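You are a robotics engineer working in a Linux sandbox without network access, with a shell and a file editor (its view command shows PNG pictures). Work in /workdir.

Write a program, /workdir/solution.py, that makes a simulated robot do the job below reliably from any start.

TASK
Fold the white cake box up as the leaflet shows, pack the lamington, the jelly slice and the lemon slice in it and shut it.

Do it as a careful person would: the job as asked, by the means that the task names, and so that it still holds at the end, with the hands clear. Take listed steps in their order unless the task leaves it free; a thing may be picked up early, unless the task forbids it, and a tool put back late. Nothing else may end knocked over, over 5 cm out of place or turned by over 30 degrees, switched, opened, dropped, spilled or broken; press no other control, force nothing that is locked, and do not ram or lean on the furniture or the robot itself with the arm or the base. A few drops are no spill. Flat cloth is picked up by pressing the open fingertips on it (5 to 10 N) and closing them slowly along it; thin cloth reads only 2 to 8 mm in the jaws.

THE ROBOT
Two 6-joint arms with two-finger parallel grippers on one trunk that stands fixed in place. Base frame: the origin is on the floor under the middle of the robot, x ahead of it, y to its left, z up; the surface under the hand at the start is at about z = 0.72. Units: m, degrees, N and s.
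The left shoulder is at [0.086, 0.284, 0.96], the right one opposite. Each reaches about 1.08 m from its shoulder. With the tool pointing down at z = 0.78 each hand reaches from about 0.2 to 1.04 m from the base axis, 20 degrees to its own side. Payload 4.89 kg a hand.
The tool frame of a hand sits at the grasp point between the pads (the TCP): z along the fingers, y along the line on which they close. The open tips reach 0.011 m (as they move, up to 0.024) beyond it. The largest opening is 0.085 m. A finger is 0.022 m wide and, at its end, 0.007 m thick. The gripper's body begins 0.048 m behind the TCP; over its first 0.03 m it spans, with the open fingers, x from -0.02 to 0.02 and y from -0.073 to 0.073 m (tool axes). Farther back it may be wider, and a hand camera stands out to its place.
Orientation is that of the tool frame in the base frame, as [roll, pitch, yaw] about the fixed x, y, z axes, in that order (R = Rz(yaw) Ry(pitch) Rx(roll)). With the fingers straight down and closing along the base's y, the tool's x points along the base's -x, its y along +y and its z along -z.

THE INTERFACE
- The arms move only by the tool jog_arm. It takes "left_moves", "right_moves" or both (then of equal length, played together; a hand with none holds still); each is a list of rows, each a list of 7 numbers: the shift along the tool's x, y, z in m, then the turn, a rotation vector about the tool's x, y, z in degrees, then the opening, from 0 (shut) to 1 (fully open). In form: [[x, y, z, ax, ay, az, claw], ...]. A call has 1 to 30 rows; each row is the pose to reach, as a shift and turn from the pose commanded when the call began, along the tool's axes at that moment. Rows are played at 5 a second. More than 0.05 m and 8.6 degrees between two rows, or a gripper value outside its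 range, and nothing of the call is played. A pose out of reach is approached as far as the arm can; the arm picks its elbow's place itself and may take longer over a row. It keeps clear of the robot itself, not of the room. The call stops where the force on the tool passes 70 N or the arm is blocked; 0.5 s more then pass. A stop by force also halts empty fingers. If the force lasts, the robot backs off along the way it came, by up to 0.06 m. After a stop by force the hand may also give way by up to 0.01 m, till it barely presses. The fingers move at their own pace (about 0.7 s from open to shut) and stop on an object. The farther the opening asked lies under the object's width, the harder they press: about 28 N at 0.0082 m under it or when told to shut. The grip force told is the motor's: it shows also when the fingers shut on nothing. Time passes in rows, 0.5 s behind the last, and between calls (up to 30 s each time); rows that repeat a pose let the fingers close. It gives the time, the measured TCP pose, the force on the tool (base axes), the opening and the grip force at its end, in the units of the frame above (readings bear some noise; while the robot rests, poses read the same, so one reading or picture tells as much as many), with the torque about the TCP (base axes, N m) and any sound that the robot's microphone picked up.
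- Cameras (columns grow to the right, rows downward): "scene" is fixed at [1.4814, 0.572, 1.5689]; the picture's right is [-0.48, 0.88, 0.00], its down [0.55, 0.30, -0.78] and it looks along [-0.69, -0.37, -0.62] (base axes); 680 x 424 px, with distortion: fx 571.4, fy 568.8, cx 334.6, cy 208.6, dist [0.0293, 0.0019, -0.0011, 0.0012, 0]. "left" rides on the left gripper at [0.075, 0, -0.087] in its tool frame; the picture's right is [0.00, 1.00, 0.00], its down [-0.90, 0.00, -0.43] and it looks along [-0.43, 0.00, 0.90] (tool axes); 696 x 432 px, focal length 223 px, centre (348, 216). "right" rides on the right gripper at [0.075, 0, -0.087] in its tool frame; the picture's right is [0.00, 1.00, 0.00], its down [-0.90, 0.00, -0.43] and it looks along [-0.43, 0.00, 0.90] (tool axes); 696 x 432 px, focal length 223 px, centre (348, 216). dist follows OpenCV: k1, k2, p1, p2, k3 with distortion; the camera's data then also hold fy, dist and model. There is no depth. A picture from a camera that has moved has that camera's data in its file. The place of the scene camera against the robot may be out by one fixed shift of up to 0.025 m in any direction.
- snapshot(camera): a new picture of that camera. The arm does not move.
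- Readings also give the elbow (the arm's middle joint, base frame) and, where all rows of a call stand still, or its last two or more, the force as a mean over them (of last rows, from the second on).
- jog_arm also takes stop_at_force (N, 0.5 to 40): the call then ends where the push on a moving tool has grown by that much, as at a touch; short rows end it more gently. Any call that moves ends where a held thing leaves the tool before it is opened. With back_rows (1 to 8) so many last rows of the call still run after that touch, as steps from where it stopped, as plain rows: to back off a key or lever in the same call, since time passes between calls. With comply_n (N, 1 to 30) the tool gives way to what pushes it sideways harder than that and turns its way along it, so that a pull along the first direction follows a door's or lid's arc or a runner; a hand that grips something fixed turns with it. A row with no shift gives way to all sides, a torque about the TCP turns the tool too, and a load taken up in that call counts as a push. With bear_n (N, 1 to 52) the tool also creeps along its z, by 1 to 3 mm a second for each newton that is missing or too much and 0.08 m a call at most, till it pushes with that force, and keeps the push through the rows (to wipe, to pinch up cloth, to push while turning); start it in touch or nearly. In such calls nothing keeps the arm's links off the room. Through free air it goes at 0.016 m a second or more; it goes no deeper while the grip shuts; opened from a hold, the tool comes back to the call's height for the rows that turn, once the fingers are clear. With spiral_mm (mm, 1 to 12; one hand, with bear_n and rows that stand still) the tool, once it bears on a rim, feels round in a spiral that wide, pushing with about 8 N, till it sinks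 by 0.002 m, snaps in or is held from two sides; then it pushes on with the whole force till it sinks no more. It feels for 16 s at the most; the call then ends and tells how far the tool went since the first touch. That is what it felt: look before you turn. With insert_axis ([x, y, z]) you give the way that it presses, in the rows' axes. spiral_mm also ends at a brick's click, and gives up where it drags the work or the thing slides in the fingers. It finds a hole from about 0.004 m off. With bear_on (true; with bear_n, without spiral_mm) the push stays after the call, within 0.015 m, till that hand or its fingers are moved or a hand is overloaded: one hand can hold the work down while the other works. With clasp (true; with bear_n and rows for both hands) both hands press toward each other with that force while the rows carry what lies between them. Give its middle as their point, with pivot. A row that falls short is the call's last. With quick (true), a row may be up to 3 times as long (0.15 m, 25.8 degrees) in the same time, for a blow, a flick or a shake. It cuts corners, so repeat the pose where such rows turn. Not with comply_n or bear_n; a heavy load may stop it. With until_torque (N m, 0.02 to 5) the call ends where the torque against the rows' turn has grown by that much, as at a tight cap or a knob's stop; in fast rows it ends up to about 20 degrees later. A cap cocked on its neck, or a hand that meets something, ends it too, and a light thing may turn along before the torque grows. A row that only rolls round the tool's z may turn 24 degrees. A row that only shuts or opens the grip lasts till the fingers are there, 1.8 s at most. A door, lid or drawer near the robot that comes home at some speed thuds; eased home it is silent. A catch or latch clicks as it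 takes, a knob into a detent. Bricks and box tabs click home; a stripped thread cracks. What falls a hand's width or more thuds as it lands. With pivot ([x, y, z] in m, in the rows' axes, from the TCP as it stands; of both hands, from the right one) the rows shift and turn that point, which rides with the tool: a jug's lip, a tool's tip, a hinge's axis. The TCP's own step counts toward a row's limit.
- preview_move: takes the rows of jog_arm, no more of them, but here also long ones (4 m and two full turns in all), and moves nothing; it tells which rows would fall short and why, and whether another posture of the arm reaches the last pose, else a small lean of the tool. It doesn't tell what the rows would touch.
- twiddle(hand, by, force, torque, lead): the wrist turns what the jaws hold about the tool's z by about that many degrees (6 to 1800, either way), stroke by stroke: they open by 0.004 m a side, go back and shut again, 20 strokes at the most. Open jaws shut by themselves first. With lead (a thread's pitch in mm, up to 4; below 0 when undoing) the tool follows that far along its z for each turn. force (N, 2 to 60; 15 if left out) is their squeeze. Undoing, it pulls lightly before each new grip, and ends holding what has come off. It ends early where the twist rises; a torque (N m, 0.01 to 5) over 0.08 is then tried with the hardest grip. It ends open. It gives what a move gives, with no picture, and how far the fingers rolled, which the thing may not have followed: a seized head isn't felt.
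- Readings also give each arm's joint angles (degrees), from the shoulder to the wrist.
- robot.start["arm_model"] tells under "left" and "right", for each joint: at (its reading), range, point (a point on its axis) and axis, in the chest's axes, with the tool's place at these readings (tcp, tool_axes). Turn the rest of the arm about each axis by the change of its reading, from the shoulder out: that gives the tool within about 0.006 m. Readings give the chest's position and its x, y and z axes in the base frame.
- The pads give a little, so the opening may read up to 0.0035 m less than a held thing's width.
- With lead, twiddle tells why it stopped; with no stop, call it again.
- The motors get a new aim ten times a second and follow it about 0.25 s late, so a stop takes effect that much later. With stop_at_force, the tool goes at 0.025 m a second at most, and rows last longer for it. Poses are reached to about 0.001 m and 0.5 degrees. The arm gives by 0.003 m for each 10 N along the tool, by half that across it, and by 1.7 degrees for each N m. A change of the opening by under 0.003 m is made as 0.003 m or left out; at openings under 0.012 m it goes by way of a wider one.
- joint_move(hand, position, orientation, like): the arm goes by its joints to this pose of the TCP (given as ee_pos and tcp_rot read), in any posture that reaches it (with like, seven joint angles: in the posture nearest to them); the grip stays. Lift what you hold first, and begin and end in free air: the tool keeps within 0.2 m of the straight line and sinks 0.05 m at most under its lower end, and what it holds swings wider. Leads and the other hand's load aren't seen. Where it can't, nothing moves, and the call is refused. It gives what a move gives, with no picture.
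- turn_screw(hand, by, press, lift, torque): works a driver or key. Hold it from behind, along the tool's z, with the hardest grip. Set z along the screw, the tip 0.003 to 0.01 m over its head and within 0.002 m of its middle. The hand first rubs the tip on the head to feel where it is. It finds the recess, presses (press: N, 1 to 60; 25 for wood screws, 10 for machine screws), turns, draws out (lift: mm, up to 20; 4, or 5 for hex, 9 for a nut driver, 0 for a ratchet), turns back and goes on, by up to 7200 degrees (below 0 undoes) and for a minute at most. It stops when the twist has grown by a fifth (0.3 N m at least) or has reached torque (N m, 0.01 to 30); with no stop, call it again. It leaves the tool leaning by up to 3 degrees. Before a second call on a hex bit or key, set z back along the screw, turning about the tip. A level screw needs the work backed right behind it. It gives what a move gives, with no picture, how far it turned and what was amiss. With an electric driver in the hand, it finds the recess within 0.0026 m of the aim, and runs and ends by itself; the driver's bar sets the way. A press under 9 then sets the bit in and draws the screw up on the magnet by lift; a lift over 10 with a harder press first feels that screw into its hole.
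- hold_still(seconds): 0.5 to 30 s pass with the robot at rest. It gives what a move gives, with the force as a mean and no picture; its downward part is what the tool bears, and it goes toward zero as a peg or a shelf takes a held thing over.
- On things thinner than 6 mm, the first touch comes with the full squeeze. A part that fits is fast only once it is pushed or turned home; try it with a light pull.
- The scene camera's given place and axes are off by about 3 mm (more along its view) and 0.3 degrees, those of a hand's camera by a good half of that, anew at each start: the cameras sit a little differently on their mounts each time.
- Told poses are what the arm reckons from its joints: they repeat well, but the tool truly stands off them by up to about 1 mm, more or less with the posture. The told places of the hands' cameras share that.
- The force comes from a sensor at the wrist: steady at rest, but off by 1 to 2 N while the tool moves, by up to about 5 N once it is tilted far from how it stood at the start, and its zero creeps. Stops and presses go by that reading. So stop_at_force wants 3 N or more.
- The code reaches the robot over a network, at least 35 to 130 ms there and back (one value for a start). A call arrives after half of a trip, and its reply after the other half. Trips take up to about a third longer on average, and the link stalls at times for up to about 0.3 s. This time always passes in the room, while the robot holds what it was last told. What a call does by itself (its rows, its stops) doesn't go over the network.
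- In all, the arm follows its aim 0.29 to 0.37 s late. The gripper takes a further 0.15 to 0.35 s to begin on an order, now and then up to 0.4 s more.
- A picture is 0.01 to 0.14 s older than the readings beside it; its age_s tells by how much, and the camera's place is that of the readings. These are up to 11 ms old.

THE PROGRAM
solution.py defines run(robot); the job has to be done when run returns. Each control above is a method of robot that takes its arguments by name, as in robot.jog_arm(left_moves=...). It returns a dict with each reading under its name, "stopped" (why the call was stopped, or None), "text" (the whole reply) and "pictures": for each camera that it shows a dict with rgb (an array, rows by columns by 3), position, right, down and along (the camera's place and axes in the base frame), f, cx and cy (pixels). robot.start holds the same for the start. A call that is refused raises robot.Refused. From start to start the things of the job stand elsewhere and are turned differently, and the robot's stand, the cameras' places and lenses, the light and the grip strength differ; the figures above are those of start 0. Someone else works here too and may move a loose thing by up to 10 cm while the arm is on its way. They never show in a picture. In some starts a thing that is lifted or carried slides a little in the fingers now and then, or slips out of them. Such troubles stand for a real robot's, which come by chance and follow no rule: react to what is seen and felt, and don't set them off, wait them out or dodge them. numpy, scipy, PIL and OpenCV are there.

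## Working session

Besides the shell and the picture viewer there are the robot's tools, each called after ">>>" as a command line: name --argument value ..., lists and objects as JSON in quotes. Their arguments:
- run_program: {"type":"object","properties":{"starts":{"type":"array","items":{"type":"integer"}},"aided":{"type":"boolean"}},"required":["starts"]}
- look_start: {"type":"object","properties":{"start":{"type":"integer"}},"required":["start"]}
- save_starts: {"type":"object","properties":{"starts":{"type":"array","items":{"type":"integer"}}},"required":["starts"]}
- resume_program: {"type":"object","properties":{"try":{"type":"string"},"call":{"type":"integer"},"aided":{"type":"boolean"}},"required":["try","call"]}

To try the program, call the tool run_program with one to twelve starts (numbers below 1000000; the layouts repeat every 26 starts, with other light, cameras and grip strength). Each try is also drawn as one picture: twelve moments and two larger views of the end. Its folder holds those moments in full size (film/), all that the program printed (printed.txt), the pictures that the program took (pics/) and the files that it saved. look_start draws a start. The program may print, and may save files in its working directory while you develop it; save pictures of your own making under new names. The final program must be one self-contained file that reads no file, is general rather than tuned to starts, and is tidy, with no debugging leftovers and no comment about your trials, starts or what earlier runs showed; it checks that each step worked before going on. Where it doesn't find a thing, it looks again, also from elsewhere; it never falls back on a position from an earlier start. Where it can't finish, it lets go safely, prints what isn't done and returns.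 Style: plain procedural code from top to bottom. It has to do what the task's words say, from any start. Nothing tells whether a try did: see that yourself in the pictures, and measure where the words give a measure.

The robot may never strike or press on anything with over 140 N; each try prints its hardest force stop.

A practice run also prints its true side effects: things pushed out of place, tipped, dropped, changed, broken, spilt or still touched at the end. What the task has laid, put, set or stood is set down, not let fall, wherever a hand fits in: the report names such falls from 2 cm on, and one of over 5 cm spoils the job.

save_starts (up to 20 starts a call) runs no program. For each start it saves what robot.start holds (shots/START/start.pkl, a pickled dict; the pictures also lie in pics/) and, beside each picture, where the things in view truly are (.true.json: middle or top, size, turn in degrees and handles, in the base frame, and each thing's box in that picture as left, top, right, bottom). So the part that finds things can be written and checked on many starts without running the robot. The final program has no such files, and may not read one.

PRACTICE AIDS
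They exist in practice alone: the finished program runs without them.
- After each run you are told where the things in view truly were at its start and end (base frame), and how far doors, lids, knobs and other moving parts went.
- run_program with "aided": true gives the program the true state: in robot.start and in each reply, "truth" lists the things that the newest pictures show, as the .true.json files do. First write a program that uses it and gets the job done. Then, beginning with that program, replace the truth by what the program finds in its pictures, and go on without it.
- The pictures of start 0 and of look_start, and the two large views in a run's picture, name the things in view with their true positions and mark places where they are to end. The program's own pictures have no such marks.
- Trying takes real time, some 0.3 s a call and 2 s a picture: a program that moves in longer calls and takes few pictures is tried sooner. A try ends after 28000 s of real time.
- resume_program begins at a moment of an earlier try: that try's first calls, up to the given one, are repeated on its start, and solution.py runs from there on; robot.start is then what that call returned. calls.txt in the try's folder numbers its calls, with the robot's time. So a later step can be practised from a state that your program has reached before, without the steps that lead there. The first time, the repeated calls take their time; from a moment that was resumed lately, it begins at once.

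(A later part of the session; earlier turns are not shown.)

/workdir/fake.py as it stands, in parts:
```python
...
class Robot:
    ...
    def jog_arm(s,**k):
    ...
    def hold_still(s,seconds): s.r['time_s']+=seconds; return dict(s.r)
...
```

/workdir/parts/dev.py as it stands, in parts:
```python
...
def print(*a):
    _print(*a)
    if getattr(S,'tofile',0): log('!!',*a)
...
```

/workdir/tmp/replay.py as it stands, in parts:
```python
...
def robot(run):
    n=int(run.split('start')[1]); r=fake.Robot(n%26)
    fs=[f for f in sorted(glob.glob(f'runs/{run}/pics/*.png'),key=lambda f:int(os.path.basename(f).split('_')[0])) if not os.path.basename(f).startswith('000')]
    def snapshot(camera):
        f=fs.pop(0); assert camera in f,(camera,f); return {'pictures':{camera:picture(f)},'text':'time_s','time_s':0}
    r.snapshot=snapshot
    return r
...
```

View /workdir/runs/052_start133/film.png

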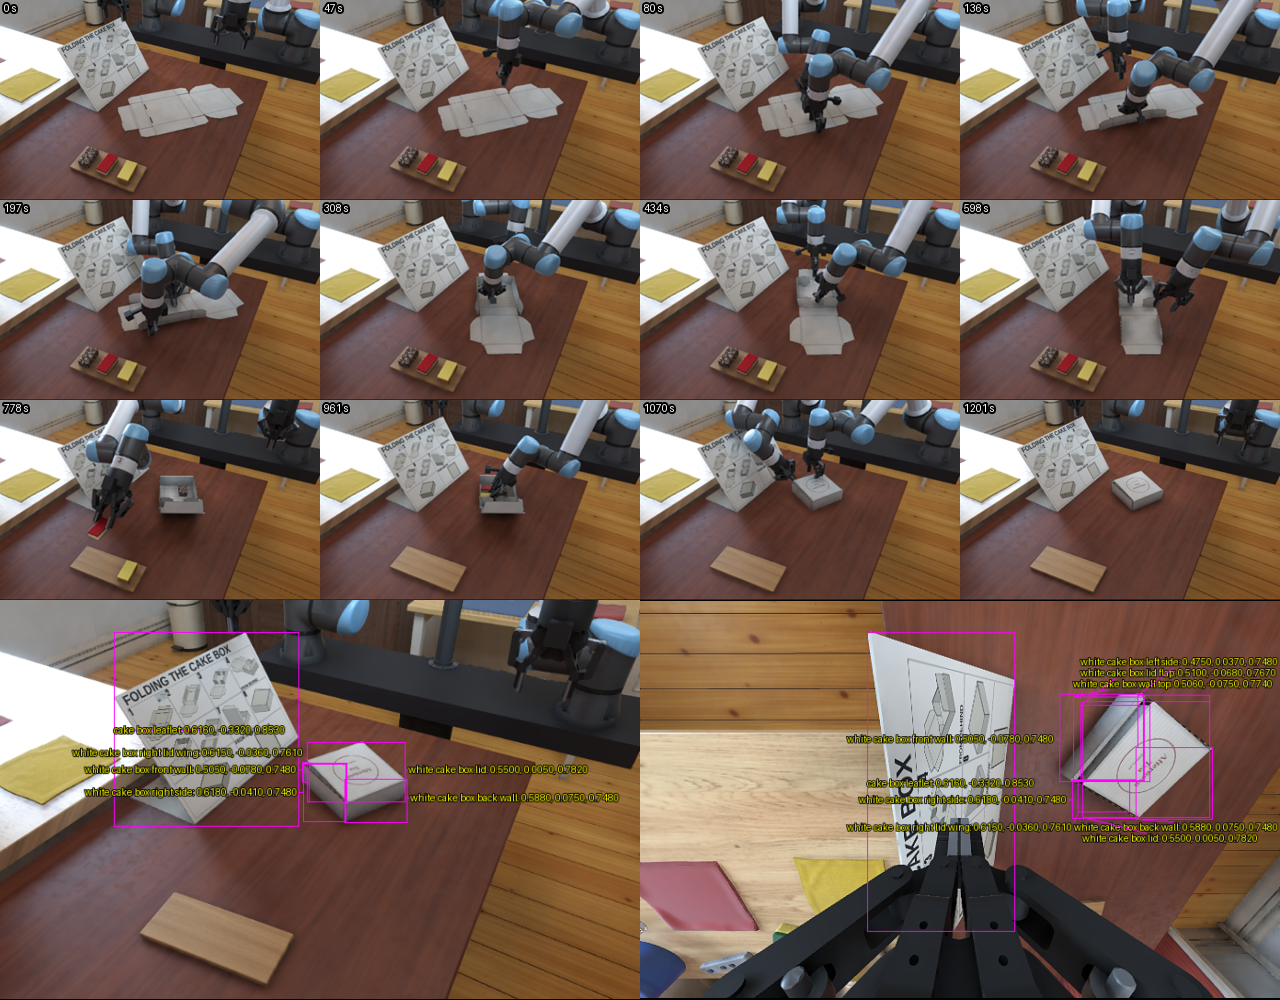

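```bash
cd /workdir && ls runs/052_start133/pics | wc -l; ls runs/052_start133/pics | grep png | tail -90 | tr '\n' ' '; echo; sed -n 255,420p runs/052_start133/calls.txt | awk '{printf "%s:%s:%s  ", $1,$2,substr($4,1,4)}'; echo; cat mont.py; cat crop.py; cat tmp/replay.py
```

```text
214
033_right.png 036_scene.png 039_left.png 040_right.png 046_left.png 066_right.png 071_left.png 072_right.png 079_right.png 097_left.png 102_left.png 103_right.png 108_left.png 120_right.png 123_left.png 131_left.png 133_left.png 134_right.png 139_right.png 150_left.png 155_left.png 156_right.png 161_left.png 172_right.png 174_left.png 175_right.png 180_left.png 191_right.png 193_left.png 194_right.png 199_right.png 233_right.png 236_left.png 237_right.png 242_right.png 256_left.png 258_left.png 259_right.png 265_left.png 278_right.png 280_left.png 281_right.png 286_left.png 300_right.png 302_left.png 303_right.png 309_left.png 323_left.png 325_right.png 345_left.png 346_right.png 353_right.png 355_right.png 372_left.png 373_right.png 396_left.png 398_right.png 423_left.png 424_right.png 431_right.png 434_left.png 460_left.png 461_right.png 469_left.png 471_right.png 472_scene.png 474_left.png 490_left.png 491_right.png 497_left.png 499_left.png 500_scene.png 502_left.png 509_left.png 511_left.png 512_right.png 517_left.png 530_left.png 532_left.png 533_right.png 538_left.png 549_right.png 552_left.png 553_right.png 558_left.png 569_right.png 571_left.png 572_right.png 577_left.png 589_right.png 
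255:644.1:jog_  256:651.1:jog_  257:651.1:snap  258:655.6:jog_  259:655.7:snap  260:655.8:snap  261:656.8:jog_  262:660.5:jog_  263:662.2:jog_  264:663.6:jog_  265:663.7:snap  266:666.1:jog_  267:667.8:jog_  268:669.3:jog_  269:673.5:jog_  270:677.8:jog_  271:682.4:hold  272:685.6:jog_  273:687.8:jog_  274:689.2:jog_  275:690.9:jog_  276:693.2:jog_  277:699.0:jog_  278:699.0:snap  279:705.9:jog_  280:706.0:snap  281:708.0:jog_  282:711.4:jog_  283:713.3:jog_  284:714.6:jog_  285:715.8:jog_  286:717.9:jog_  287:719.1:jog_  288:720.8:jog_  289:721.9:hold  290:723.0:hold  291:724.0:hold  292:725.1:hold  293:728.0:jog_  294:733.5:jog_  295:734.5:hold  296:735.6:hold  297:736.7:hold  298:737.8:hold  299:737.9:snap  300:738.0:snap  301:738.9:jog_  302:743.4:jog_  303:747.7:jog_  304:749.6:jog_  305:751.5:jog_  306:753.9:jog_  307:754.0:snap  308:760.5:jog_  309:760.6:snap  310:762.3:jog_  311:765.8:jog_  312:767.4:jog_  313:769.3:jog_  314:770.5:jog_  315:771.6:hold  316:772.7:hold  317:773.8:hold  318:774.9:hold  319:778.0:jog_  320:783.0:jog_  321:784.1:hold  322:785.2:hold  323:786.3:hold  324:787.4:hold  325:787.4:snap  326:787.5:snap  327:788.5:jog_  328:793.4:jog_  329:796.5:jog_  330:798.7:jog_  331:799.8:hold  332:800.8:hold  333:801.9:hold  334:803.0:hold  335:805.9:jog_  336:811.4:jog_  337:812.4:hold  338:813.5:hold  339:814.6:hold  340:815.7:hold  341:816.5:jog_  342:821.2:jog_  343:826.2:jog_  344:828.0:jog_  345:831.9:jog_  346:836.0:jog_  347:839.6:jog_  348:839.7:snap  349:845.4:jog_  350:845.5:snap  351:847.4:jog_  352:850.9:jog_  353:852.5:jog_  354:853.8:jog_  355:855.1:jog_  356:856.9:jog_  357:857.8:jog_  358:858.8:hold  359:859.9:hold  360:861.0:hold  361:862.1:hold  362:863.8:jog_  363:864.6:jog_  364:865.7:hold  365:866.8:hold  366:867.9:hold  367:869.0:hold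  368:872.0:jog_  369:877.1:jog_  370:878.2:hold  371:879.3:hold  372:880.4:hold  373:881.5:hold  374:881.5:snap  375:881.6:snap  376:882.6:jog_  377:887.3:jog_  378:891.9:jog_  379:893.6:jog_  380:895.3:jog_  381:897.7:jog_  382:897.8:snap  383:904.3:jog_  384:906.2:jog_  385:906.2:snap  386:908.2:jog_  387:911.6:jog_  388:913.3:jog_  389:914.6:jog_  390:915.8:jog_  391:917.1:jog_  392:919.4:jog_  393:921.0:jog_  394:922.5:jog_  395:924.2:jog_  396:925.8:jog_  397:927.5:jog_  398:929.0:jog_  399:930.6:jog_  400:931.7:hold  401:932.8:hold  402:933.9:hold  403:935.0:hold  404:938.4:jog_  405:942.9:jog_  406:943.9:hold  407:945.0:hold  408:946.1:hold  409:947.2:hold  410:947.2:snap  411:947.3:snap  412:948.5:jog_  413:953.8:jog_  414:958.9:jog_  415:960.5:jog_  416:962.4:jog_  417:964.9:jog_  418:965.0:snap  419:970.5:jog_  420:970.6:snap  
import sys,glob
from PIL import Image, ImageDraw
d=sys.argv[1]
if not '/' in d: d=sorted(glob.glob(f'runs/{d}*'))[-1] if d!='last' else sorted(glob.glob('runs/*'))[-1]
fs=[f for f in sorted(glob.glob(d+'/pics/*.png')) if not f.split('/')[-1].startswith('000')]
if len(sys.argv)>2 and sys.argv[2]!='all':
    fs=eval('fs['+sys.argv[2]+']') if ':' in sys.argv[2] else [fs[int(i)] for i in sys.argv[2].split(',')]
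sc=float(sys.argv[3]) if len(sys.argv)>3 else (1 if len(fs)<=4 else 0.72)
nc=2 if len(fs)<=4 else 3 if sc>0.55 else 4
w,h=int(696*sc),int(432*sc)
W=Image.new('RGB',(w*min(nc,len(fs)),h*((len(fs)+nc-1)//nc)))
for k,f in enumerate(fs):
    im=Image.open(f).convert('RGB').resize((w,h),Image.LANCZOS); ImageDraw.Draw(im).text((4,4),f.split('/')[-1],fill=(0,255,0))
    W.paste(im,((k%nc)*w,(k//nc)*h))
W.save('tmp/m.png'); print(d,len(fs))
import sys,glob
from PIL import Image, ImageDraw
d=sorted(glob.glob('runs/*'))[-1] if sys.argv[1]=='last' else sorted(glob.glob(f'runs/{sys.argv[1]}*'))[-1]
fs=[f for f in sorted(glob.glob(d+'/pics/*.png')) if not f.split('/')[-1].startswith('000')]
if sys.argv[2]!='all': fs=eval('fs['+sys.argv[2]+']') if ':' in sys.argv[2] else [fs[int(i)] for i in sys.argv[2].split(',')]
box=tuple(int(v) for v in sys.argv[3].split(',')); sc=float(sys.argv[4]); w,h=int((box[2]-box[0])*sc),int((box[3]-box[1])*sc)
nc=max(1,min(len(fs),1400//w))
W=Image.new('RGB',(w*nc,h*((len(fs)+nc-1)//nc)))
for k,f in enumerate(fs):
    im=Image.open(f).convert('RGB').crop(box).resize((w,h),Image.LANCZOS); ImageDraw.Draw(im).text((4,4),f.split('/')[-1],fill=(0,255,0))
    W.paste(im,((k%nc)*w,(k//nc)*h))
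W.save('tmp/m.png'); print(d,len(fs))
# replay the survey of a recorded try: python3 tmp/replay.py RUN [round]
import sys,glob,json,os; sys.path.insert(0,'/workdir')
import fake,lab,cv2,numpy as np
def picture(f):
    p=json.load(open(f[:-4]+'.json')); p['rgb']=cv2.imread(f)[...,::-1].copy(); return p
def robot(run):
    n=int(run.split('start')[1]); r=fake.Robot(n%26)
    fs=[f for f in sorted(glob.glob(f'runs/{run}/pics/*.png'),key=lambda f:int(os.path.basename(f).split('_')[0])) if not os.path.basename(f).startswith('000')]
    def snapshot(camera):
        f=fs.pop(0); assert camera in f,(camera,f); return {'pictures':{camera:picture(f)},'text':'time_s','time_s':0}
    r.snapshot=snapshot
    return r
if __name__=='__main__':
    m=lab.load(); r=robot(sys.argv[1]); m.begin(r)
    for k in ('search_blank','share_found','search_leaflet','search_block','find_table'):
        def spy(*a,f=getattr(m,k),k=k):
            o=f(*a); print(k,a[0] if isinstance(a[0],str) else '',o); return o
        setattr(m,k,spy)
    try: m.survey()
    except m.Failed as e: print(e)
```

```bash
cd /workdir && ls runs/052_start124/pics | grep png | tail -50 | tr '\n' ' '; echo; sed -n 255,420p runs/052_start124/calls.txt | awk '{printf "%s:%s:%s  ", $1,$2,substr($4,1,4)}'; echo; cat parts/dev.py; cat mk.sh; ls runs/052_start124/pics | tail -4; cat runs/052_start124/pics/$(ls runs/052_start124/pics | grep json | tail -1)
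```

```text
154_right.png 155_scene.png 157_right.png 159_left.png 160_right.png 166_left.png 176_right.png 180_left.png 187_left.png 190_left.png 191_right.png 196_right.png 229_right.png 232_left.png 233_right.png 238_left.png 252_right.png 255_left.png 256_right.png 261_left.png 275_right.png 276_scene.png 279_left.png 280_right.png 285_left.png 298_left.png 300_left.png 301_right.png 306_left.png 320_left.png 323_left.png 325_left.png 327_left.png 329_scene.png 331_left.png 348_left.png 349_right.png 356_left.png 358_left.png 382_left.png 383_right.png 389_left.png 392_right.png 416_left.png 417_right.png 423_right.png 425_left.png 426_right.png 431_left.png 444_right.png 
255:634.3:jog_  256:634.4:snap  257:639.0:jog_  258:639.0:snap  259:639.1:snap  260:640.2:jog_  261:643.9:jog_  262:645.7:jog_  263:647.2:jog_  264:647.3:snap  265:649.0:jog_  266:650.7:jog_  267:652.2:jog_  268:656.5:jog_  269:660.8:jog_  270:665.4:hold  271:668.7:jog_  272:670.1:jog_  273:671.8:jog_  274:673.5:jog_  275:675.8:jog_  276:679.9:jog_  277:680.0:snap  278:686.6:jog_  279:686.7:snap  280:692.5:jog_  281:692.6:snap  282:698.6:jog_  283:698.7:snap  284:702.5:jog_  285:702.5:snap  286:710.0:jog_  287:710.0:snap  288:712.0:jog_  289:715.5:jog_  290:717.3:jog_  291:718.6:jog_  292:720.3:jog_  293:721.2:jog_  294:722.3:hold  295:723.4:hold  296:724.5:hold  297:725.5:hold  298:727.7:jog_  299:732.2:jog_  300:733.4:hold  301:734.5:hold  302:735.5:hold  303:736.6:hold  304:736.7:snap  305:736.8:snap  306:737.9:jog_  307:741.8:jog_  308:743.5:jog_  309:745.4:jog_  310:748.0:jog_  311:748.0:snap  312:753.9:jog_  313:754.0:snap  314:756.0:jog_  315:759.5:jog_  316:761.2:jog_  317:762.6:jog_  318:764.4:jog_  319:765.3:jog_  320:766.4:hold  321:767.5:hold  322:768.6:hold  323:769.7:hold  324:771.4:jog_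  325:772.4:jog_  326:773.5:hold  327:774.5:hold  328:775.6:hold  329:776.7:hold  330:778.8:jog_  331:783.4:jog_  332:784.5:hold  333:785.6:hold  334:786.6:hold  335:787.7:hold  336:787.8:snap  337:787.9:snap  338:789.0:jog_  339:792.9:jog_  340:794.6:jog_  341:796.5:jog_  342:799.1:jog_  343:799.2:snap  344:805.4:jog_  345:807.3:jog_  346:807.4:snap  347:809.4:jog_  348:812.9:jog_  349:814.6:jog_  350:815.9:jog_  351:817.7:jog_  352:818.7:jog_  353:819.8:hold  354:820.9:hold  355:822.0:hold  356:823.1:hold  357:824.9:jog_  358:825.8:jog_  359:826.8:hold  360:827.9:hold  361:829.0:hold  362:830.1:hold  363:832.2:jog_  364:836.3:jog_  365:837.4:hold  366:838.5:hold  367:839.6:hold  368:840.7:hold  369:840.7:snap  370:840.8:snap  371:841.9:jog_  372:845.6:jog_  373:847.3:jog_  374:849.2:jog_  375:851.8:jog_  376:851.9:snap  377:856.8:jog_  378:856.9:snap  379:857.0:snap  380:858.0:jog_  381:859.8:jog_  382:861.6:jog_  383:863.2:jog_  384:863.2:snap  385:865.2:jog_  386:871.5:jog_  387:876.6:jog_  388:878.1:jog_  389:881.6:jog_  390:884.5:jog_  391:889.1:hold  392:891.5:jog_  393:893.2:jog_  394:895.4:jog_  395:899.5:jog_  396:899.5:snap  397:903.9:jog_  


# ---------------------------------------------------------------- dev only
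import pickle, time
np.set_printoptions(precision=1, suppress=True, linewidth=200)
_print=print
def wrap(a): return (a+180.)%360.-180.
def log(*a):
    if getattr(S,'tofile',0):
        with open('log.txt','a') as f: _print(*a,file=f)
    else: _print(*a)
def print(*a):
    _print(*a)
    if getattr(S,'tofile',0): log('!!',*a)
def note(*a):
    log(f"{S.last['time_s']:.0f}", *[round(x,1) if isinstance(x,float) else x for x in a])
def short(n):
    n=n.replace('white cake box','').strip().replace('lid wing','wing').replace('lid flap','flap') or 'box'
    return n.replace('left','@').replace('right','left').replace('@','right')
def trace(r=None):
    r=r or S.last
    for t in r.get('truth',[]): S.T[short(t['name'])]=dict(t,time=r.get('time_s'))
    S.fresh={short(t['name']) for t in r.get('truth',[])}
    extra=[l[:160] for l in r['text'].split('\n') if not l.startswith(('left_','right_','chest','time_s','left joints','right joints','truth','stops so far')) and 'as much as was asked' not in l]
    if extra and 'left_ee_pos' in r: log('   >>',extra)
def truth_folds():
    ab=lambda k:''.join(w[0] for w in k.split()).upper() if ' ' in k else k
    b=truth_box(); d=to_box([b[0],b[1],0])
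    return f"box({d[0]:.1f},{d[1]:.1f},{b[2]-S.box[2]:.1f}){'' if 'box' in S.fresh else '?'} "+' '.join(f"{ab(k)}={v['now']:.0f}{'' if k in S.fresh else '?'}" for k,v in sorted(S.T.items()) if 'now' in v and abs(v['now'])>1.5 and ab(k) not in getattr(S,'mute',()))
def snap(c,name=None):
    r=S.robot.snapshot(camera=c); trace(r)
    if name: pickle.dump(r,open(name+'.pkl','wb'))
    return r['pictures'][c]
def truth_box():
    b=S.T['box']; c=1000*np.array(b['centre'][:2]); yaw=b['yaw']-90
    P,Q=[[0,0]],[c]
    for n in PANELS:
        if n in S.fresh and n in S.T and PANELS[n][0]=='floor':
            P.append(PANELS[n][1]); Q.append(1000*np.array(S.T[n]['pivot'][:2]))
    P,Q=np.array(P,float),np.array(Q)
    f=lambda v:np.r_[(P@turn_about(UP,v[2])[:2,:2].T+v[:2]-Q).ravel(),(v[2]-yaw)*1.0]
    return optimize.least_squares(f,[*c,yaw]).x
def truth_leaflet():
    t=S.T.get('cake box leaflet')
    S.obstacles={}
    if not t: return
    n=heading(t['yaw']-90); u=np.cross(UP,n); c=1000*np.array([*t['centre'][:2],0.72])
    S.obstacles['leaflet']=cKDTree([c+u*a+n*(96-134*s)+UP*265*s for a in np.linspace(-210,210,29) for s in np.linspace(0,1,21)])
    if 'lamington' in S.T and 'lemon slice' in S.T:
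        a,b=(1000*np.array(S.T[k]['centre']) for k in ('lamington','lemon slice')); c=(a+b)/2; c[2]=720; u=heading(bearing(a-b)); v=np.cross(UP,u)
        S.obstacles['board']=cKDTree([c+u*i+v*j+UP*10 for i in np.linspace(-120,120,25) for j in np.linspace(-50,50,11)]+[c+u*i+v*j+UP*36 for i in np.linspace(-95,95,20) for j in np.linspace(-35,35,8)])
def keep(tag,cams):
    """dev: save pictures with everything needed offline"""
    S.kept=getattr(S,'kept',0)+1
    rec=dict(tag=tag,last={k:v for k,v in S.last.items() if k not in('pictures','truth')},pose={h:S.pose[h].copy() for h in HANDS},folds=dict(S.folds),box=np.array(getattr(S,'box',[0,0,0])),pics={},truth={})
    for c in cams:
        r=S.robot.snapshot(camera=c); trace(r); p=dict(r['pictures'][c]); p['rgb']=cv2.imencode('.png',p['rgb'])[1]; rec['pics'][c]=p; rec['truth'][c]=r.get('truth',[])
    pickle.dump(rec,open(f'keep{S.kept:03d}.pkl','wb'))
cd /workdir; cat parts/a_head.py parts/b_arm.py parts/c_box.py $(ls parts/d_*.py) parts/e_fold.py $(ls parts/f_*.py 2>/dev/null) parts/dev.py parts/dev_model.py parts/dev_truth.py exp.py > solution.py; python3 -m py_compile solution.py; date
431_left.json
431_left.png
444_right.json
444_right.png
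{"position": [0.6413, -0.0346, 0.9662], "right": [-0.9194, 0.3932, 0.0041], "down": [0.3573, 0.8308, 0.4266], "along": [0.1645, 0.3937, -0.9044], "f": 222.7, "cx": 348.0, "cy": 216.0, "age_s": 0.047}
```

```bash
cd /workdir && python3 mont.py runs/052_start133 -44:-28 0.5 && cp tmp/m.png tmp/m1.png && python3 mont.py runs/052_start124 -20:-4 0.5 && cp tmp/m.png tmp/m2.png
```

```text
runs/052_start133 16
runs/052_start124 16
```

View /workdir/tmp/m1.png

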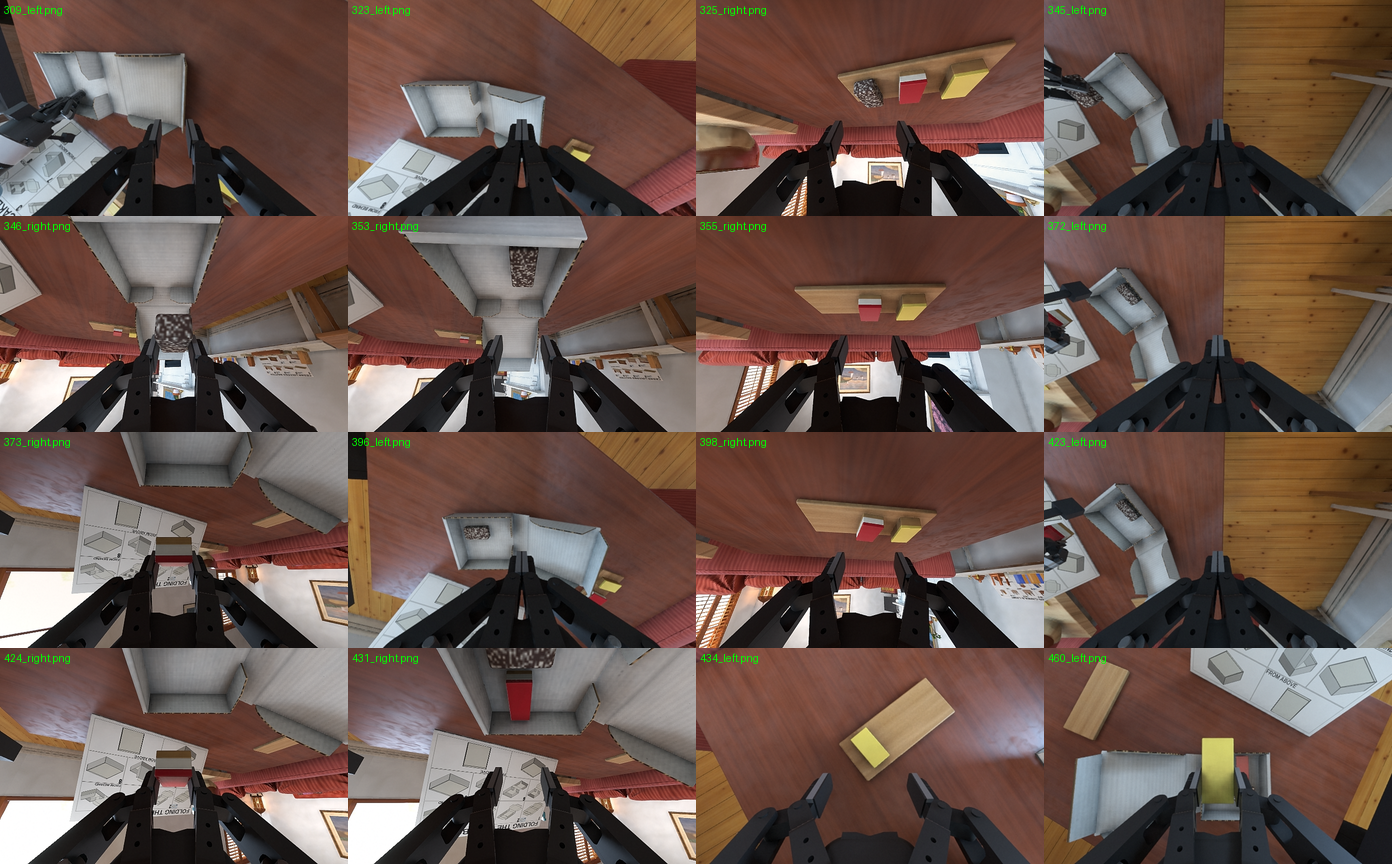

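View /workdir/tmp/m2.png

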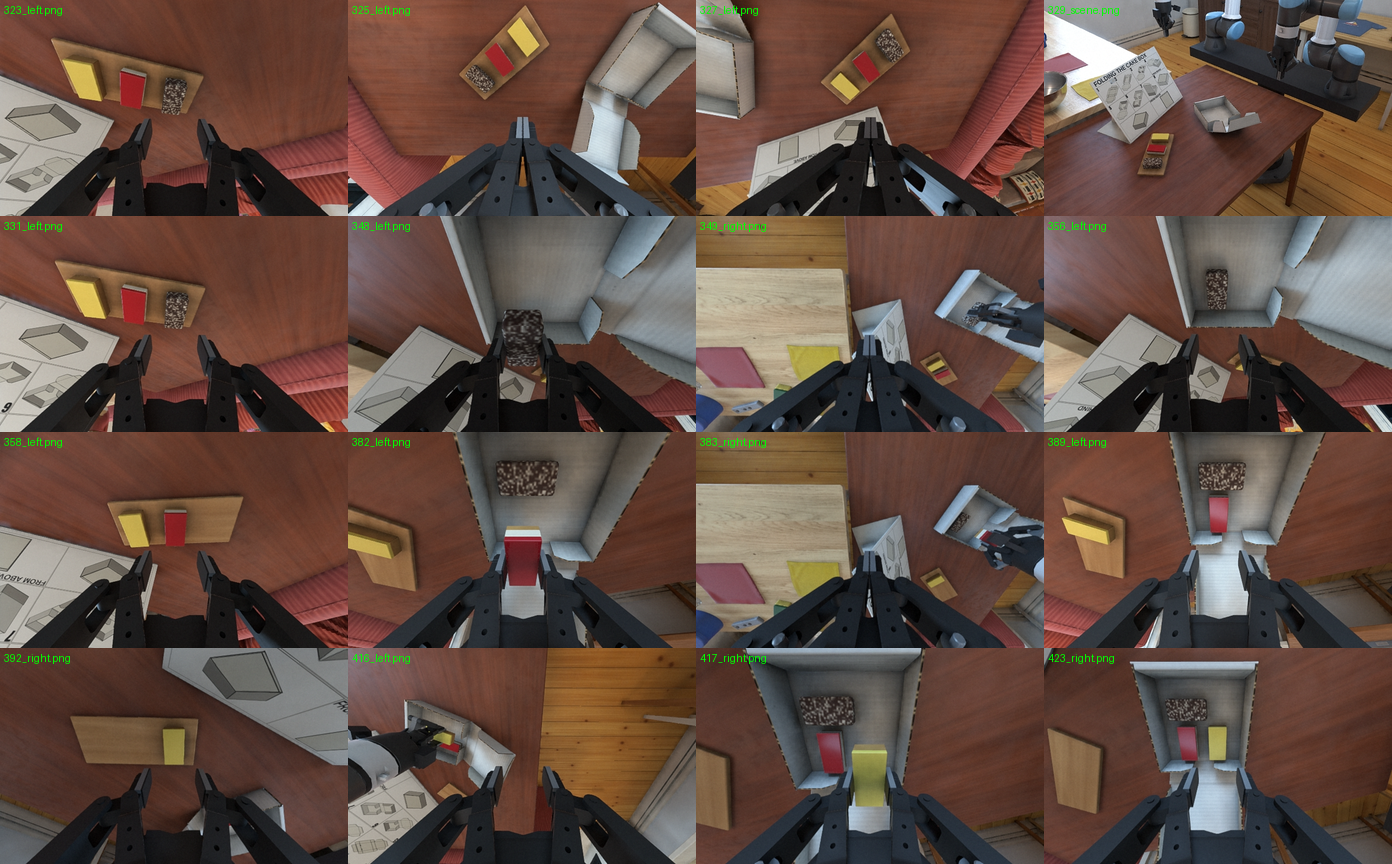

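```bash
cd /workdir && cat > tmp/tight.py <<'E'
import glob,re
for d in sorted(glob.glob('runs/04[1-9]*')+glob.glob('runs/05*')):
    try: L=[l.split() for l in open(d+'/calls.txt')]
    except: continue
    s=''.join(l[3][0] if len(l)>3 else '?' for l in L)
    t=[m.start()+1 for m in re.finditer('(?=hhhhj{1,2}hhhh)',s) if float(L[m.start()+3+s[m.start()+4:].index('h')+1][1])-float(L[m.start()+3][1])<4.5]
    if t: print(d,t)
E
python3 tmp/tight.py; grep -h " grip " runs/04[3-8]*/log.txt | wc -l; for f in runs/04[3-6]*/log.txt; do echo -n "$(echo $f | cut -d/ -f2): "; grep " grip " $f | python3 -c "
import sys,re,numpy as np
for l in sys.stdin:
    w=l.split('grip')[1].split('[')[0].strip(); f=eval('['+l.split('[')[1]); print(f'{w}/{np.mean(f):.1f}',end=' ')
print()"; done
```

```text
runs/045_start40 [324, 329]
runs/045_start42 [315]
runs/045_start47 [311, 344]
runs/045_start64 [336]
runs/046_start48 [365, 374]
runs/046_start55 [450, 459]
runs/046_start57 [296, 305]
runs/046_start60 [303, 383, 392]
runs/046_start71 [311, 320]
runs/046_start72 [389, 394, 403, 464, 473]
runs/047_start57 [296, 305]
runs/049_start113 [324]
runs/049_start116 [329]
runs/049_start117 [319]
runs/051_start107 [327, 393]
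runs/051_start115 [355]
runs/051_start117 [297]
runs/051_start152 [324, 364]
runs/052_start124 [320, 353]
runs/052_start125 [352]
runs/052_start130 [323]
runs/052_start132 [340, 345]
runs/052_start133 [358]
160
045_start40: 35.6/2.0 35.6/1.5 35.6/1.1 35.6/1.2 35.6/1.1 35.6/1.4 35.6/1.2 35.6/1.9 35.6/1.5 
045_start41: 35.2/1.7 35.2/1.4 35.5/1.4 35.5/1.4 35.2/1.7 35.2/1.4 
045_start42: 35.7/1.5 35.7/1.6 36.0/1.0 36.0/0.6 33.2/3.1 35.7/1.8 35.7/1.8 
045_start45: 35.5/2.2 35.5/1.8 35.3/2.0 35.3/2.1 35.5/2.0 35.5/1.4 
045_start46: 
045_start47: 36.3/0.1 32.6/2.0 32.6/2.4 35.2/0.9 35.2/1.0 35.2/1.0 35.2/0.8 32.9/2.1 32.9/1.9 35.5/1.5 35.5/1.2 
045_start49: 34.9/2.4 34.9/2.0 35.5/1.8 35.5/1.5 35.2/2.0 35.2/1.6 
045_start50: 34.4/2.6 34.4/2.4 34.4/2.7 34.0/2.8 34.8/2.3 34.8/2.4 
045_start51: 34.8/2.2 34.8/2.3 35.3/1.9 35.3/1.7 35.5/1.4 35.5/1.2 
045_start64: 34.8/2.0 34.8/1.8 34.8/1.9 34.8/1.7 34.8/1.4 35.7/1.5 35.7/1.0 35.1/1.1 35.1/1.3 
045_start70: 34.0/2.5 34.0/2.3 34.0/2.8 34.0/3.1 35.2/1.7 35.2/1.5 
045_start89: 36.0/1.3 36.0/1.1 35.6/1.6 35.6/1.5 36.0/1.7 35.6/1.5 
046_start48: 35.5/1.7 35.5/1.8 35.5/1.7 35.5/0.1 31.6/0.1 31.6/0.1 31.6/0.0 
046_start55: 34.7/2.7 34.7/2.7 35.3/2.3 35.3/2.1 35.3/2.2 35.3/2.1 34.3/3.5 34.3/3.2 34.7/2.7 34.7/0.0 31.7/0.1 31.7/0.1 31.7/0.1 
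046_start57: 35.1/1.1 34.8/0.2 32.1/0.1 32.1/0.0 32.1/0.1 34.8/1.0 34.8/0.8 34.0/2.7 34.0/3.1 34.3/3.2 34.0/3.0 34.0/2.9 34.0/2.6 34.3/2.5 34.3/2.3 
046_start60: 35.6/1.0 35.6/0.8 31.6/6.0 31.6/6.0 31.6/5.7 34.4/2.0 34.4/1.9 35.6/1.1 34.8/0.0 31.6/0.1 31.6/0.1 31.6/0.1 
046_start71: 35.2/2.5 34.8/0.1 32.0/0.1 32.0/0.1 32.0/0.1 34.8/3.0 34.3/3.2 35.5/2.9 35.5/2.0 35.5/2.0 35.5/1.9 35.2/2.3 35.2/2.1 35.2/2.6 35.2/2.4 
046_start72: 35.7/1.5 35.7/1.4 33.9/3.1 33.9/2.8 33.9/2.7 33.9/2.6 35.7/1.7 34.7/0.1 31.8/0.1 31.8/0.0 31.8/0.1 33.3/4.2 33.3/4.0 35.3/1.6 35.3/0.1 31.8/0.1 31.8/0.1 31.8/0.0 35.7/1.5 35.7/1.3 
```

```bash
cd /workdir; sed -n '/^def dwell/,/^def /p' parts/*.py | head -30; grep -n "JAW" parts/*.py | head; ls runs | sed 's/_start.*//' | uniq -c | tail -22
```

```text
def dwell(seconds):
    S.last = S.robot.hold_still(seconds=seconds)
    trace()


# ---------------------------------------------------------------- raising a flat panel

JAW = 85.0          # the widest opening
FINGER = 12.0       # thickness of a finger with the block behind its pad

# Card springs back by about two fifths, so each crease is bent well past the angle that it is to keep.
# For each panel: its width, the angle to bend it to, the seconds to keep it there, and where to hold the blank.
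FLAT = {"flap": (FLAP, 122, 3, [(0, -185, 0), (2, -200, 0), (1, -185, 25), (1, -185, -25), (3, -150, 0)])}
for sy in SIDE:
    FLAT[f"{SIDE[sy]} side"] = (WALL, 152, 5, [(0, 0, -sy * 45), (2, 0, -sy * 30), (3, 30, -sy * 45), (3, -30, -sy * 45)])
    FLAT[f"{SIDE[sy]} wing"] = (WING, 161, 5, [(0, -225, -sy * 40), (2, -225, -sy * 25), (1, -195, -sy * 40), (1, -255, -sy * 40)])


def further(name):
parts/e_fold.py:127:JAW = 85.0          # the widest opening
parts/e_fold.py:154:        return pose_at(point, outward + skew, lean * heading(outward), gap / JAW, (0, gap / 2 * sind(skew)))
parts/e_fold.py:290:    rise = [pad(56 * cosd(wall) + 9 + wall / 10, max(1.8, 56 * sind(wall) - 15), min(72 + wall / 4, JAW))]
parts/e_fold.py:340:    stroke(hand, [pad(-3, 5, 0, 0)] * 2 + [pad(11.6, 17, 30, 0)] * 3 if home else [pad(45, 30, JAW, 0)])
parts/f_lid.py:9:    return pose_at(point + taut, yaw, (wall + lid + flap - 90, 0, 0), gap / JAW)
parts/f_pack.py:26:    poses = pose_at(tips, yaw, lean[:, None] * ahead, CAKE_WIDTH / JAW, place=(0, 0, 0))
parts/f_pack.py:27:    poses[:, 6] = np.minimum((cake_span(skew) + slack) / JAW, 1)
parts/f_pack.py:78:    return np.array([*pose[:6], gap / JAW])
      1 030
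      1 031
      1 032
      1 033
     12 034
      1 035
      1 036
      1 037
      1 038
      3 039
      1 040
      4 041
      1 042
      6 043
      6 044
     12 045
      6 046
      1 047
      1 048
     11 049
     12 051
     12 052
```

```bash
cd /workdir && cat > solution.py <<'E'
import numpy as np
def run(robot):
    H='left'
    def show(tag,r):
        print(tag, r['time_s'], round(1000*r[H+'_width'],1), r[H+'_gripper_force'], r[H+'_force'], r.get('stopped'), [l for l in r['text'].split('\n') if not l.startswith(('left_','right_','chest','time_s','left joints','right joints','truth'))][:3])
    def size():
        r=robot.snapshot(camera=H)
        for t in r.get('truth',[]):
            if 'jelly' in t['name']: print('   ',{k:v for k,v in t.items() if k not in('name','box')})
    show('start',robot.start); size()
    for gap in (41.2,38.1,35,31.9):
        r=robot.jog_arm(**{H+'_moves':[[0,0,0,0,0,0,gap/85]]*3}); show(gap,r)
        for k in range(3): show('  hold',robot.hold_still(seconds=0.5))
        size()
E
```

```text
(no output)
```

>>> resume_program --try "052_start124" --call 315 --aided true

```text
start 124: the program ran to its end; ended at 780 s after 21 calls; force stops 0; side effects: jelly slice broken; jelly slice is still touched; picture: runs/053_start124/film.png
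truly, at the start (base frame, m): white cake box middle [0.582, 0.028, 0.721], turned 23.0 degrees; lamington middle [0.963, 0.08, 0.743], turned 133.0 degrees; white cake box inside top [0.581, 0.03, 0.723], turned 23.0 degrees; jelly slice middle [0.905, 0.032, 0.742], turned 126.0 degrees; lemon slice middle [0.847, -0.016, 0.742], turned 131.0 degrees; white cake box left front ear middle [0.527, -0.118, 0.721], turned to -0.0 degrees (shut 90.0, open 0.0); white cake box inner wall middle [0.65, -0.13, 0.721], turned to -0.0 degrees (shut 90.0, open 0.0); white cake box wall top middle [0.639, -0.103, 0.721], turned to -0.0 degrees (shut 90.0, open 0.0); cake box leaflet middle [0.769, -0.249, 0.853], turned -164.0 degrees; white cake box front wall middle [0.627, -0.076, 0.721], turned to -0.0 degrees (shut 90.0, open 0.0); white cake box right lid wing middle [0.582, 0.273, 0.721], turned to 0.0 degrees (shut 90.0, open 0.0); white cake box right back ear middle [0.636, 0.174, 0.721], turned to 0.0 degrees (shut 90.0, open 0.0); white cake box left side middle [0.482, -0.015, 0.721], turned to -0.0 degrees (shut 90.0, open 0.0); white cake box lid middle [0.494, 0.231, 0.721], turned to 0.0 degrees (shut 90.0, open 0.0); white cake box back wall middle [0.537, 0.132, 0.721], turned to -0.0 degrees (shut 90.0, open 0.0); white cake box lid flap middle [0.453, 0.326, 0.721], turned to 0.0 degrees (shut 90.0, open 0.0)
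truly, at the end (base frame, m): white cake box middle [0.551, 0.037, 0.721], turned -23.0 degrees; lamington middle [0.562, 0.001, 0.736], turned 157.0 degrees; white cake box inside top [0.551, 0.038, 0.723], turned -23.0 degrees; jelly slice middle [0.905, 0.031, 0.742], turned 127.0 degrees; lemon slice middle [0.847, -0.016, 0.742], turned 131.0 degrees; small serving board middle [0.905, 0.032, 0.725], turned 129.0 degrees; white cake box right lid wing middle [0.695, 0.18, 0.818], turned to 92.7 degrees (shut 90.0, open 0.0); white cake box right back ear middle [0.632, 0.092, 0.749], turned to 91.5 degrees (shut 90.0, open 0.0); white cake box right side middle [0.626, 0.005, 0.748], turned to 88.7 degrees (shut 90.0, open 0.0); cake box leaflet middle [0.769, -0.249, 0.853], turned -164.0 degrees; white cake box back wall middle [0.593, 0.136, 0.737], turned to 35.5 degrees (shut 90.0, open 0.0); white cake box lid middle [0.628, 0.218, 0.799], turned to -0.8 degrees (shut 90.0, open 0.0); white cake box lid flap middle [0.653, 0.275, 0.867], turned to 66.8 degrees (shut 90.0, open 0.0); white cake box left back ear middle [0.534, 0.133, 0.749], turned to 92.8 degrees (shut 90.0, open 0.0); white cake box wall top middle [0.518, -0.04, 0.775], turned to 80.4 degrees (shut 90.0, open 0.0); white cake box front wall middle [0.517, -0.043, 0.748], turned to 89.5 degrees (shut 90.0, open 0.0)
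truly, parts that move: white cake box left front ear turns from 90 (shut) to 0 (open) degrees: -0 at the start, -26.8 to 158.1 on the way, 89.6 at the end; white cake box inner wall turns from 90 (shut) to 0 (open) degrees: -0 at the start, -0 to 100.5 on the way, 98.7 at the end; white cake box wall top turns from 90 (shut) to 0 (open) degrees: -0 at the start, -0 to 146.5 on the way, 80.4 at the end; white cake box front wall turns from 90 (shut) to 0 (open) degrees: -0 at the start, -0 to 90.5 on the way, 89.5 at the end; white cake box right lid wing turns from 90 (shut) to 0 (open) degrees: 0 at the start, 0 to 158.3 on the way, 92.7 at the end; white cake box right back ear turns from 90 (shut) to 0 (open) degrees: 0 at the start, -24.6 to 158.1 on the way, 91.5 at the end; white cake box left side turns from 90 (shut) to 0 (open) degrees: -0 at the start, -0 to 145.9 on the way, 88.9 at the end; white cake box lid turns from 90 (shut) to 0 (open) degrees: 0 at the start, -0.8 to 11.6 on the way, -0.8 at the end
start 759.5 51.6 0.1 [0.0, 0.1, 1.7] None []
    {'centre': [0.905, 0.032, 0.742], 'size': [0.07, 0.038, 0.025], 'yaw': 126.0, 'tilt': 0, 'foot_top_z': [0.73, 0.755]}
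41.2 761.3 41.6 0.0 [0.1, 0.5, 1.2] None []
  hold 762.4 41.6 0.0 [0.1, 0.3, 1.8] None []
  hold 763.5 41.6 0.1 [-0.1, 0.2, 1.5] None []
  hold 764.6 41.6 0.1 [-0.1, 0.2, 1.5] None []
    {'centre': [0.905, 0.032, 0.742], 'size': [0.07, 0.038, 0.025], 'yaw': 126.0, 'tilt': 0, 'foot_top_z': [0.73, 0.755]}
38.1 766.0 38.4 0.0 [0.2, 0.3, 1.6] None []
  hold 767.1 38.4 0.0 [0.1, 0.6, 1.5] None []
  hold 768.2 38.4 0.0 [0.0, 0.3, 1.5] None []
  hold 769.2 38.4 0.1 [0.2, 0.0, 1.5] None []
    {'centre': [0.904, 0.031, 0.742], 'size': [0.07, 0.038, 0.025], 'yaw': 127.0, 'tilt': 0, 'foot_top_z': [0.73, 0.755]}
35 771.2 35.2 0.1 [0.0, 0.5, 1.7] stopped in row 3 (left hand): the held thing left the tool; the commanded pose is now the measured one ['stopped in row 3 (left hand): the held thing left the tool; the commanded pose is now the measured one']
  hold 772.3 35.6 0.7 [0.0, 0.3, 1.1] None []
  hold 773.4 35.6 0.6 [0.2, 0.5, 0.8] None []
  hold 774.4 35.6 1.5 [0.0, 0.2, 1.3] None []
    {'centre': [0.904, 0.031, 0.742], 'size': [0.07, 0.038, 0.025], 'yaw': 127.0, 'tilt': 0, 'foot_top_z': [0.73, 0.755]}
31.9 776.3 32.4 0.6 [0.5, 0.4, 0.9] stopped in row 3 (left hand): the held thing left the tool; the commanded pose is now the measured one ['stopped in row 3 (left hand): the held thing left the tool; the commanded pose is now the measured one']
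  hold 777.4 32.4 0.7 [0.7, 0.6, 0.7] None []
  hold 778.5 32.4 0.9 [0.3, 0.4, 0.6] None []
  hold 779.5 32.4 0.0 [0.4, 0.6, 0.6] None []
    {'centre': [0.905, 0.031, 0.742], 'size': [0.07, 0.038, 0.025], 'yaw': 127.0, 'tilt': 0, 'foot_top_z': [0.73, 0.755]}
```

```bash
cd /workdir && cat > tmp/gx.py <<'E'
import numpy as np
def run(robot):
    def go(gap,n=3):
        r=robot.jog_arm(**{H+'_moves':[[0,0,0,0,0,0,gap/85]]*n}); return r
    def feel(tag,r):
        f=[robot.hold_still(seconds=0.5) for k in range(8)]
        print(tag,'stop' if r['stopped'] else '-', round(1000*r[H+'_width'],1), r[H+'_gripper_force'], '|', np.round(np.mean([1000*x[H+'_width'] for x in f]),1), np.round(np.mean([x[H+'_gripper_force'] for x in f]),2),[x[H+'_gripper_force'] for x in f])
    for seq in SEQ:
        for g in seq: r=go(g)
        feel(seq,r)
E
(echo "H='left'; SEQ=[(43.1,40,36.9),(39.3,36.2),(38.6,35.5),(37.9,34.8),(37.2,34.1)]"; cat tmp/gx.py) > solution.py
```

```text
(no output)
```

>>> resume_program --try "052_start124" --call 315

```text
start 124: the program ran to its end; ended at 818 s after 51 calls; force stops 0; side effects: jelly slice is still touched; picture: runs/054_start124/film.png
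truly, at the start (base frame, m): white cake box middle [0.582, 0.028, 0.721], turned 23.0 degrees; lamington middle [0.963, 0.08, 0.743], turned 133.0 degrees; white cake box inside top [0.581, 0.03, 0.723], turned 23.0 degrees; jelly slice middle [0.905, 0.032, 0.742], turned 126.0 degrees; lemon slice middle [0.847, -0.016, 0.742], turned 131.0 degrees; white cake box left front ear middle [0.527, -0.118, 0.721], turned to -0.0 degrees (shut 90.0, open 0.0); white cake box inner wall middle [0.65, -0.13, 0.721], turned to -0.0 degrees (shut 90.0, open 0.0); white cake box wall top middle [0.639, -0.103, 0.721], turned to -0.0 degrees (shut 90.0, open 0.0); cake box leaflet middle [0.769, -0.249, 0.853], turned -164.0 degrees; white cake box front wall middle [0.627, -0.076, 0.721], turned to -0.0 degrees (shut 90.0, open 0.0); white cake box right lid wing middle [0.582, 0.273, 0.721], turned to 0.0 degrees (shut 90.0, open 0.0); white cake box right back ear middle [0.636, 0.174, 0.721], turned to 0.0 degrees (shut 90.0, open 0.0); white cake box left side middle [0.482, -0.015, 0.721], turned to -0.0 degrees (shut 90.0, open 0.0); white cake box lid middle [0.494, 0.231, 0.721], turned to 0.0 degrees (shut 90.0, open 0.0); white cake box back wall middle [0.537, 0.132, 0.721], turned to -0.0 degrees (shut 90.0, open 0.0); white cake box lid flap middle [0.453, 0.326, 0.721], turned to 0.0 degrees (shut 90.0, open 0.0)
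truly, at the end (base frame, m): white cake box middle [0.551, 0.037, 0.721], turned -23.0 degrees; lamington middle [0.562, 0.001, 0.736], turned 157.0 degrees; white cake box inside top [0.551, 0.038, 0.723], turned -23.0 degrees; jelly slice middle [0.904, 0.031, 0.742], turned 127.0 degrees; lemon slice middle [0.847, -0.016, 0.742], turned 131.0 degrees; small serving board middle [0.905, 0.032, 0.725], turned 129.0 degrees; white cake box right lid wing middle [0.695, 0.18, 0.818], turned to 92.7 degrees (shut 90.0, open 0.0); white cake box right back ear middle [0.632, 0.092, 0.749], turned to 91.5 degrees (shut 90.0, open 0.0); white cake box right side middle [0.626, 0.005, 0.748], turned to 88.7 degrees (shut 90.0, open 0.0); cake box leaflet middle [0.769, -0.249, 0.853], turned -164.0 degrees; white cake box back wall middle [0.593, 0.136, 0.737], turned to 35.5 degrees (shut 90.0, open 0.0); white cake box lid middle [0.628, 0.218, 0.799], turned to -0.8 degrees (shut 90.0, open 0.0); white cake box lid flap middle [0.653, 0.275, 0.867], turned to 66.8 degrees (shut 90.0, open 0.0); white cake box left back ear middle [0.534, 0.133, 0.749], turned to 92.8 degrees (shut 90.0, open 0.0); white cake box wall top middle [0.518, -0.04, 0.775], turned to 80.4 degrees (shut 90.0, open 0.0); white cake box front wall middle [0.517, -0.043, 0.748], turned to 89.5 degrees (shut 90.0, open 0.0)
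truly, parts that move: white cake box left front ear turns from 90 (shut) to 0 (open) degrees: -0 at the start, -0 to -0 on the way, -0 at the end; white cake box inner wall turns from 90 (shut) to 0 (open) degrees: -0 at the start, -0 to 98.7 on the way, 98.7 at the end; white cake box wall top turns from 90 (shut) to 0 (open) degrees: -0 at the start, -0 to 80.4 on the way, 80.4 at the end; white cake box front wall turns from 90 (shut) to 0 (open) degrees: -0 at the start, -0 to 89.5 on the way, 89.5 at the end; white cake box right lid wing turns from 90 (shut) to 0 (open) degrees: 0 at the start, 0 to 92.7 on the way, 92.7 at the end; white cake box right back ear turns from 90 (shut) to 0 (open) degrees: 0 at the start, 0 to 91.5 on the way, 91.5 at the end; white cake box left side turns from 90 (shut) to 0 (open) degrees: -0 at the start, -0 to -0 on the way, -0 at the end; white cake box lid turns from 90 (shut) to 0 (open) degrees: 0 at the start, -0.8 to 0 on the way, -0.8 at the end
(43.1, 40, 36.9) - 36.9 1.1 | 37.0 0.85 [0.5, 1.0, 1.0, 0.7, 0.6, 0.7, 1.4, 0.9]
(39.3, 36.2) - 36.4 1.3 | 36.4 1.15 [1.0, 1.0, 1.1, 1.1, 1.7, 0.7, 1.2, 1.4]
(38.6, 35.5) - 35.2 2.3 | 35.2 1.76 [1.6, 1.6, 1.5, 2.4, 1.9, 2.0, 1.5, 1.6]
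(37.9, 34.8) - 34.8 2.4 | 34.8 1.85 [1.9, 1.8, 1.6, 1.7, 2.2, 1.5, 2.2, 1.9]
(37.2, 34.1) - 33.2 4.1 | 33.2 4.01 [4.1, 4.1, 4.2, 3.7, 3.8, 3.8, 3.8, 4.6]
```

```bash
cd /workdir; ls runs/052_start133/film; python3 - <<'E'
from PIL import Image, ImageDraw
import glob
d='runs/052_start133/'
fs=sorted(glob.glob(d+'film/*'))
fs=[f for f in fs if 'scene' in f or True]
sel=[fs[8],fs[9],d+'pics/373_right.png',d+'pics/431_right.png',d+'pics/461_right.png',d+'pics/469_left.png']
W=Image.new('RGB',(1392,432*3))
for k,f in enumerate(sel):
    im=Image.open(f).convert('RGB'); ImageDraw.Draw(im).text((4,4),f.split('/')[-1],fill=(0,255,0)); W.paste(im,((k%2)*696,(k//2)*432))
W.save('tmp/m.png')
E
```

```text
00_0s.png
01_47s.png
02_80s.png
03_136s.png
04_197s.png
05_308s.png
06_434s.png
07_598s.png
08_778s.png
09_961s.png
10_1070s.png
11_1201s.png
```

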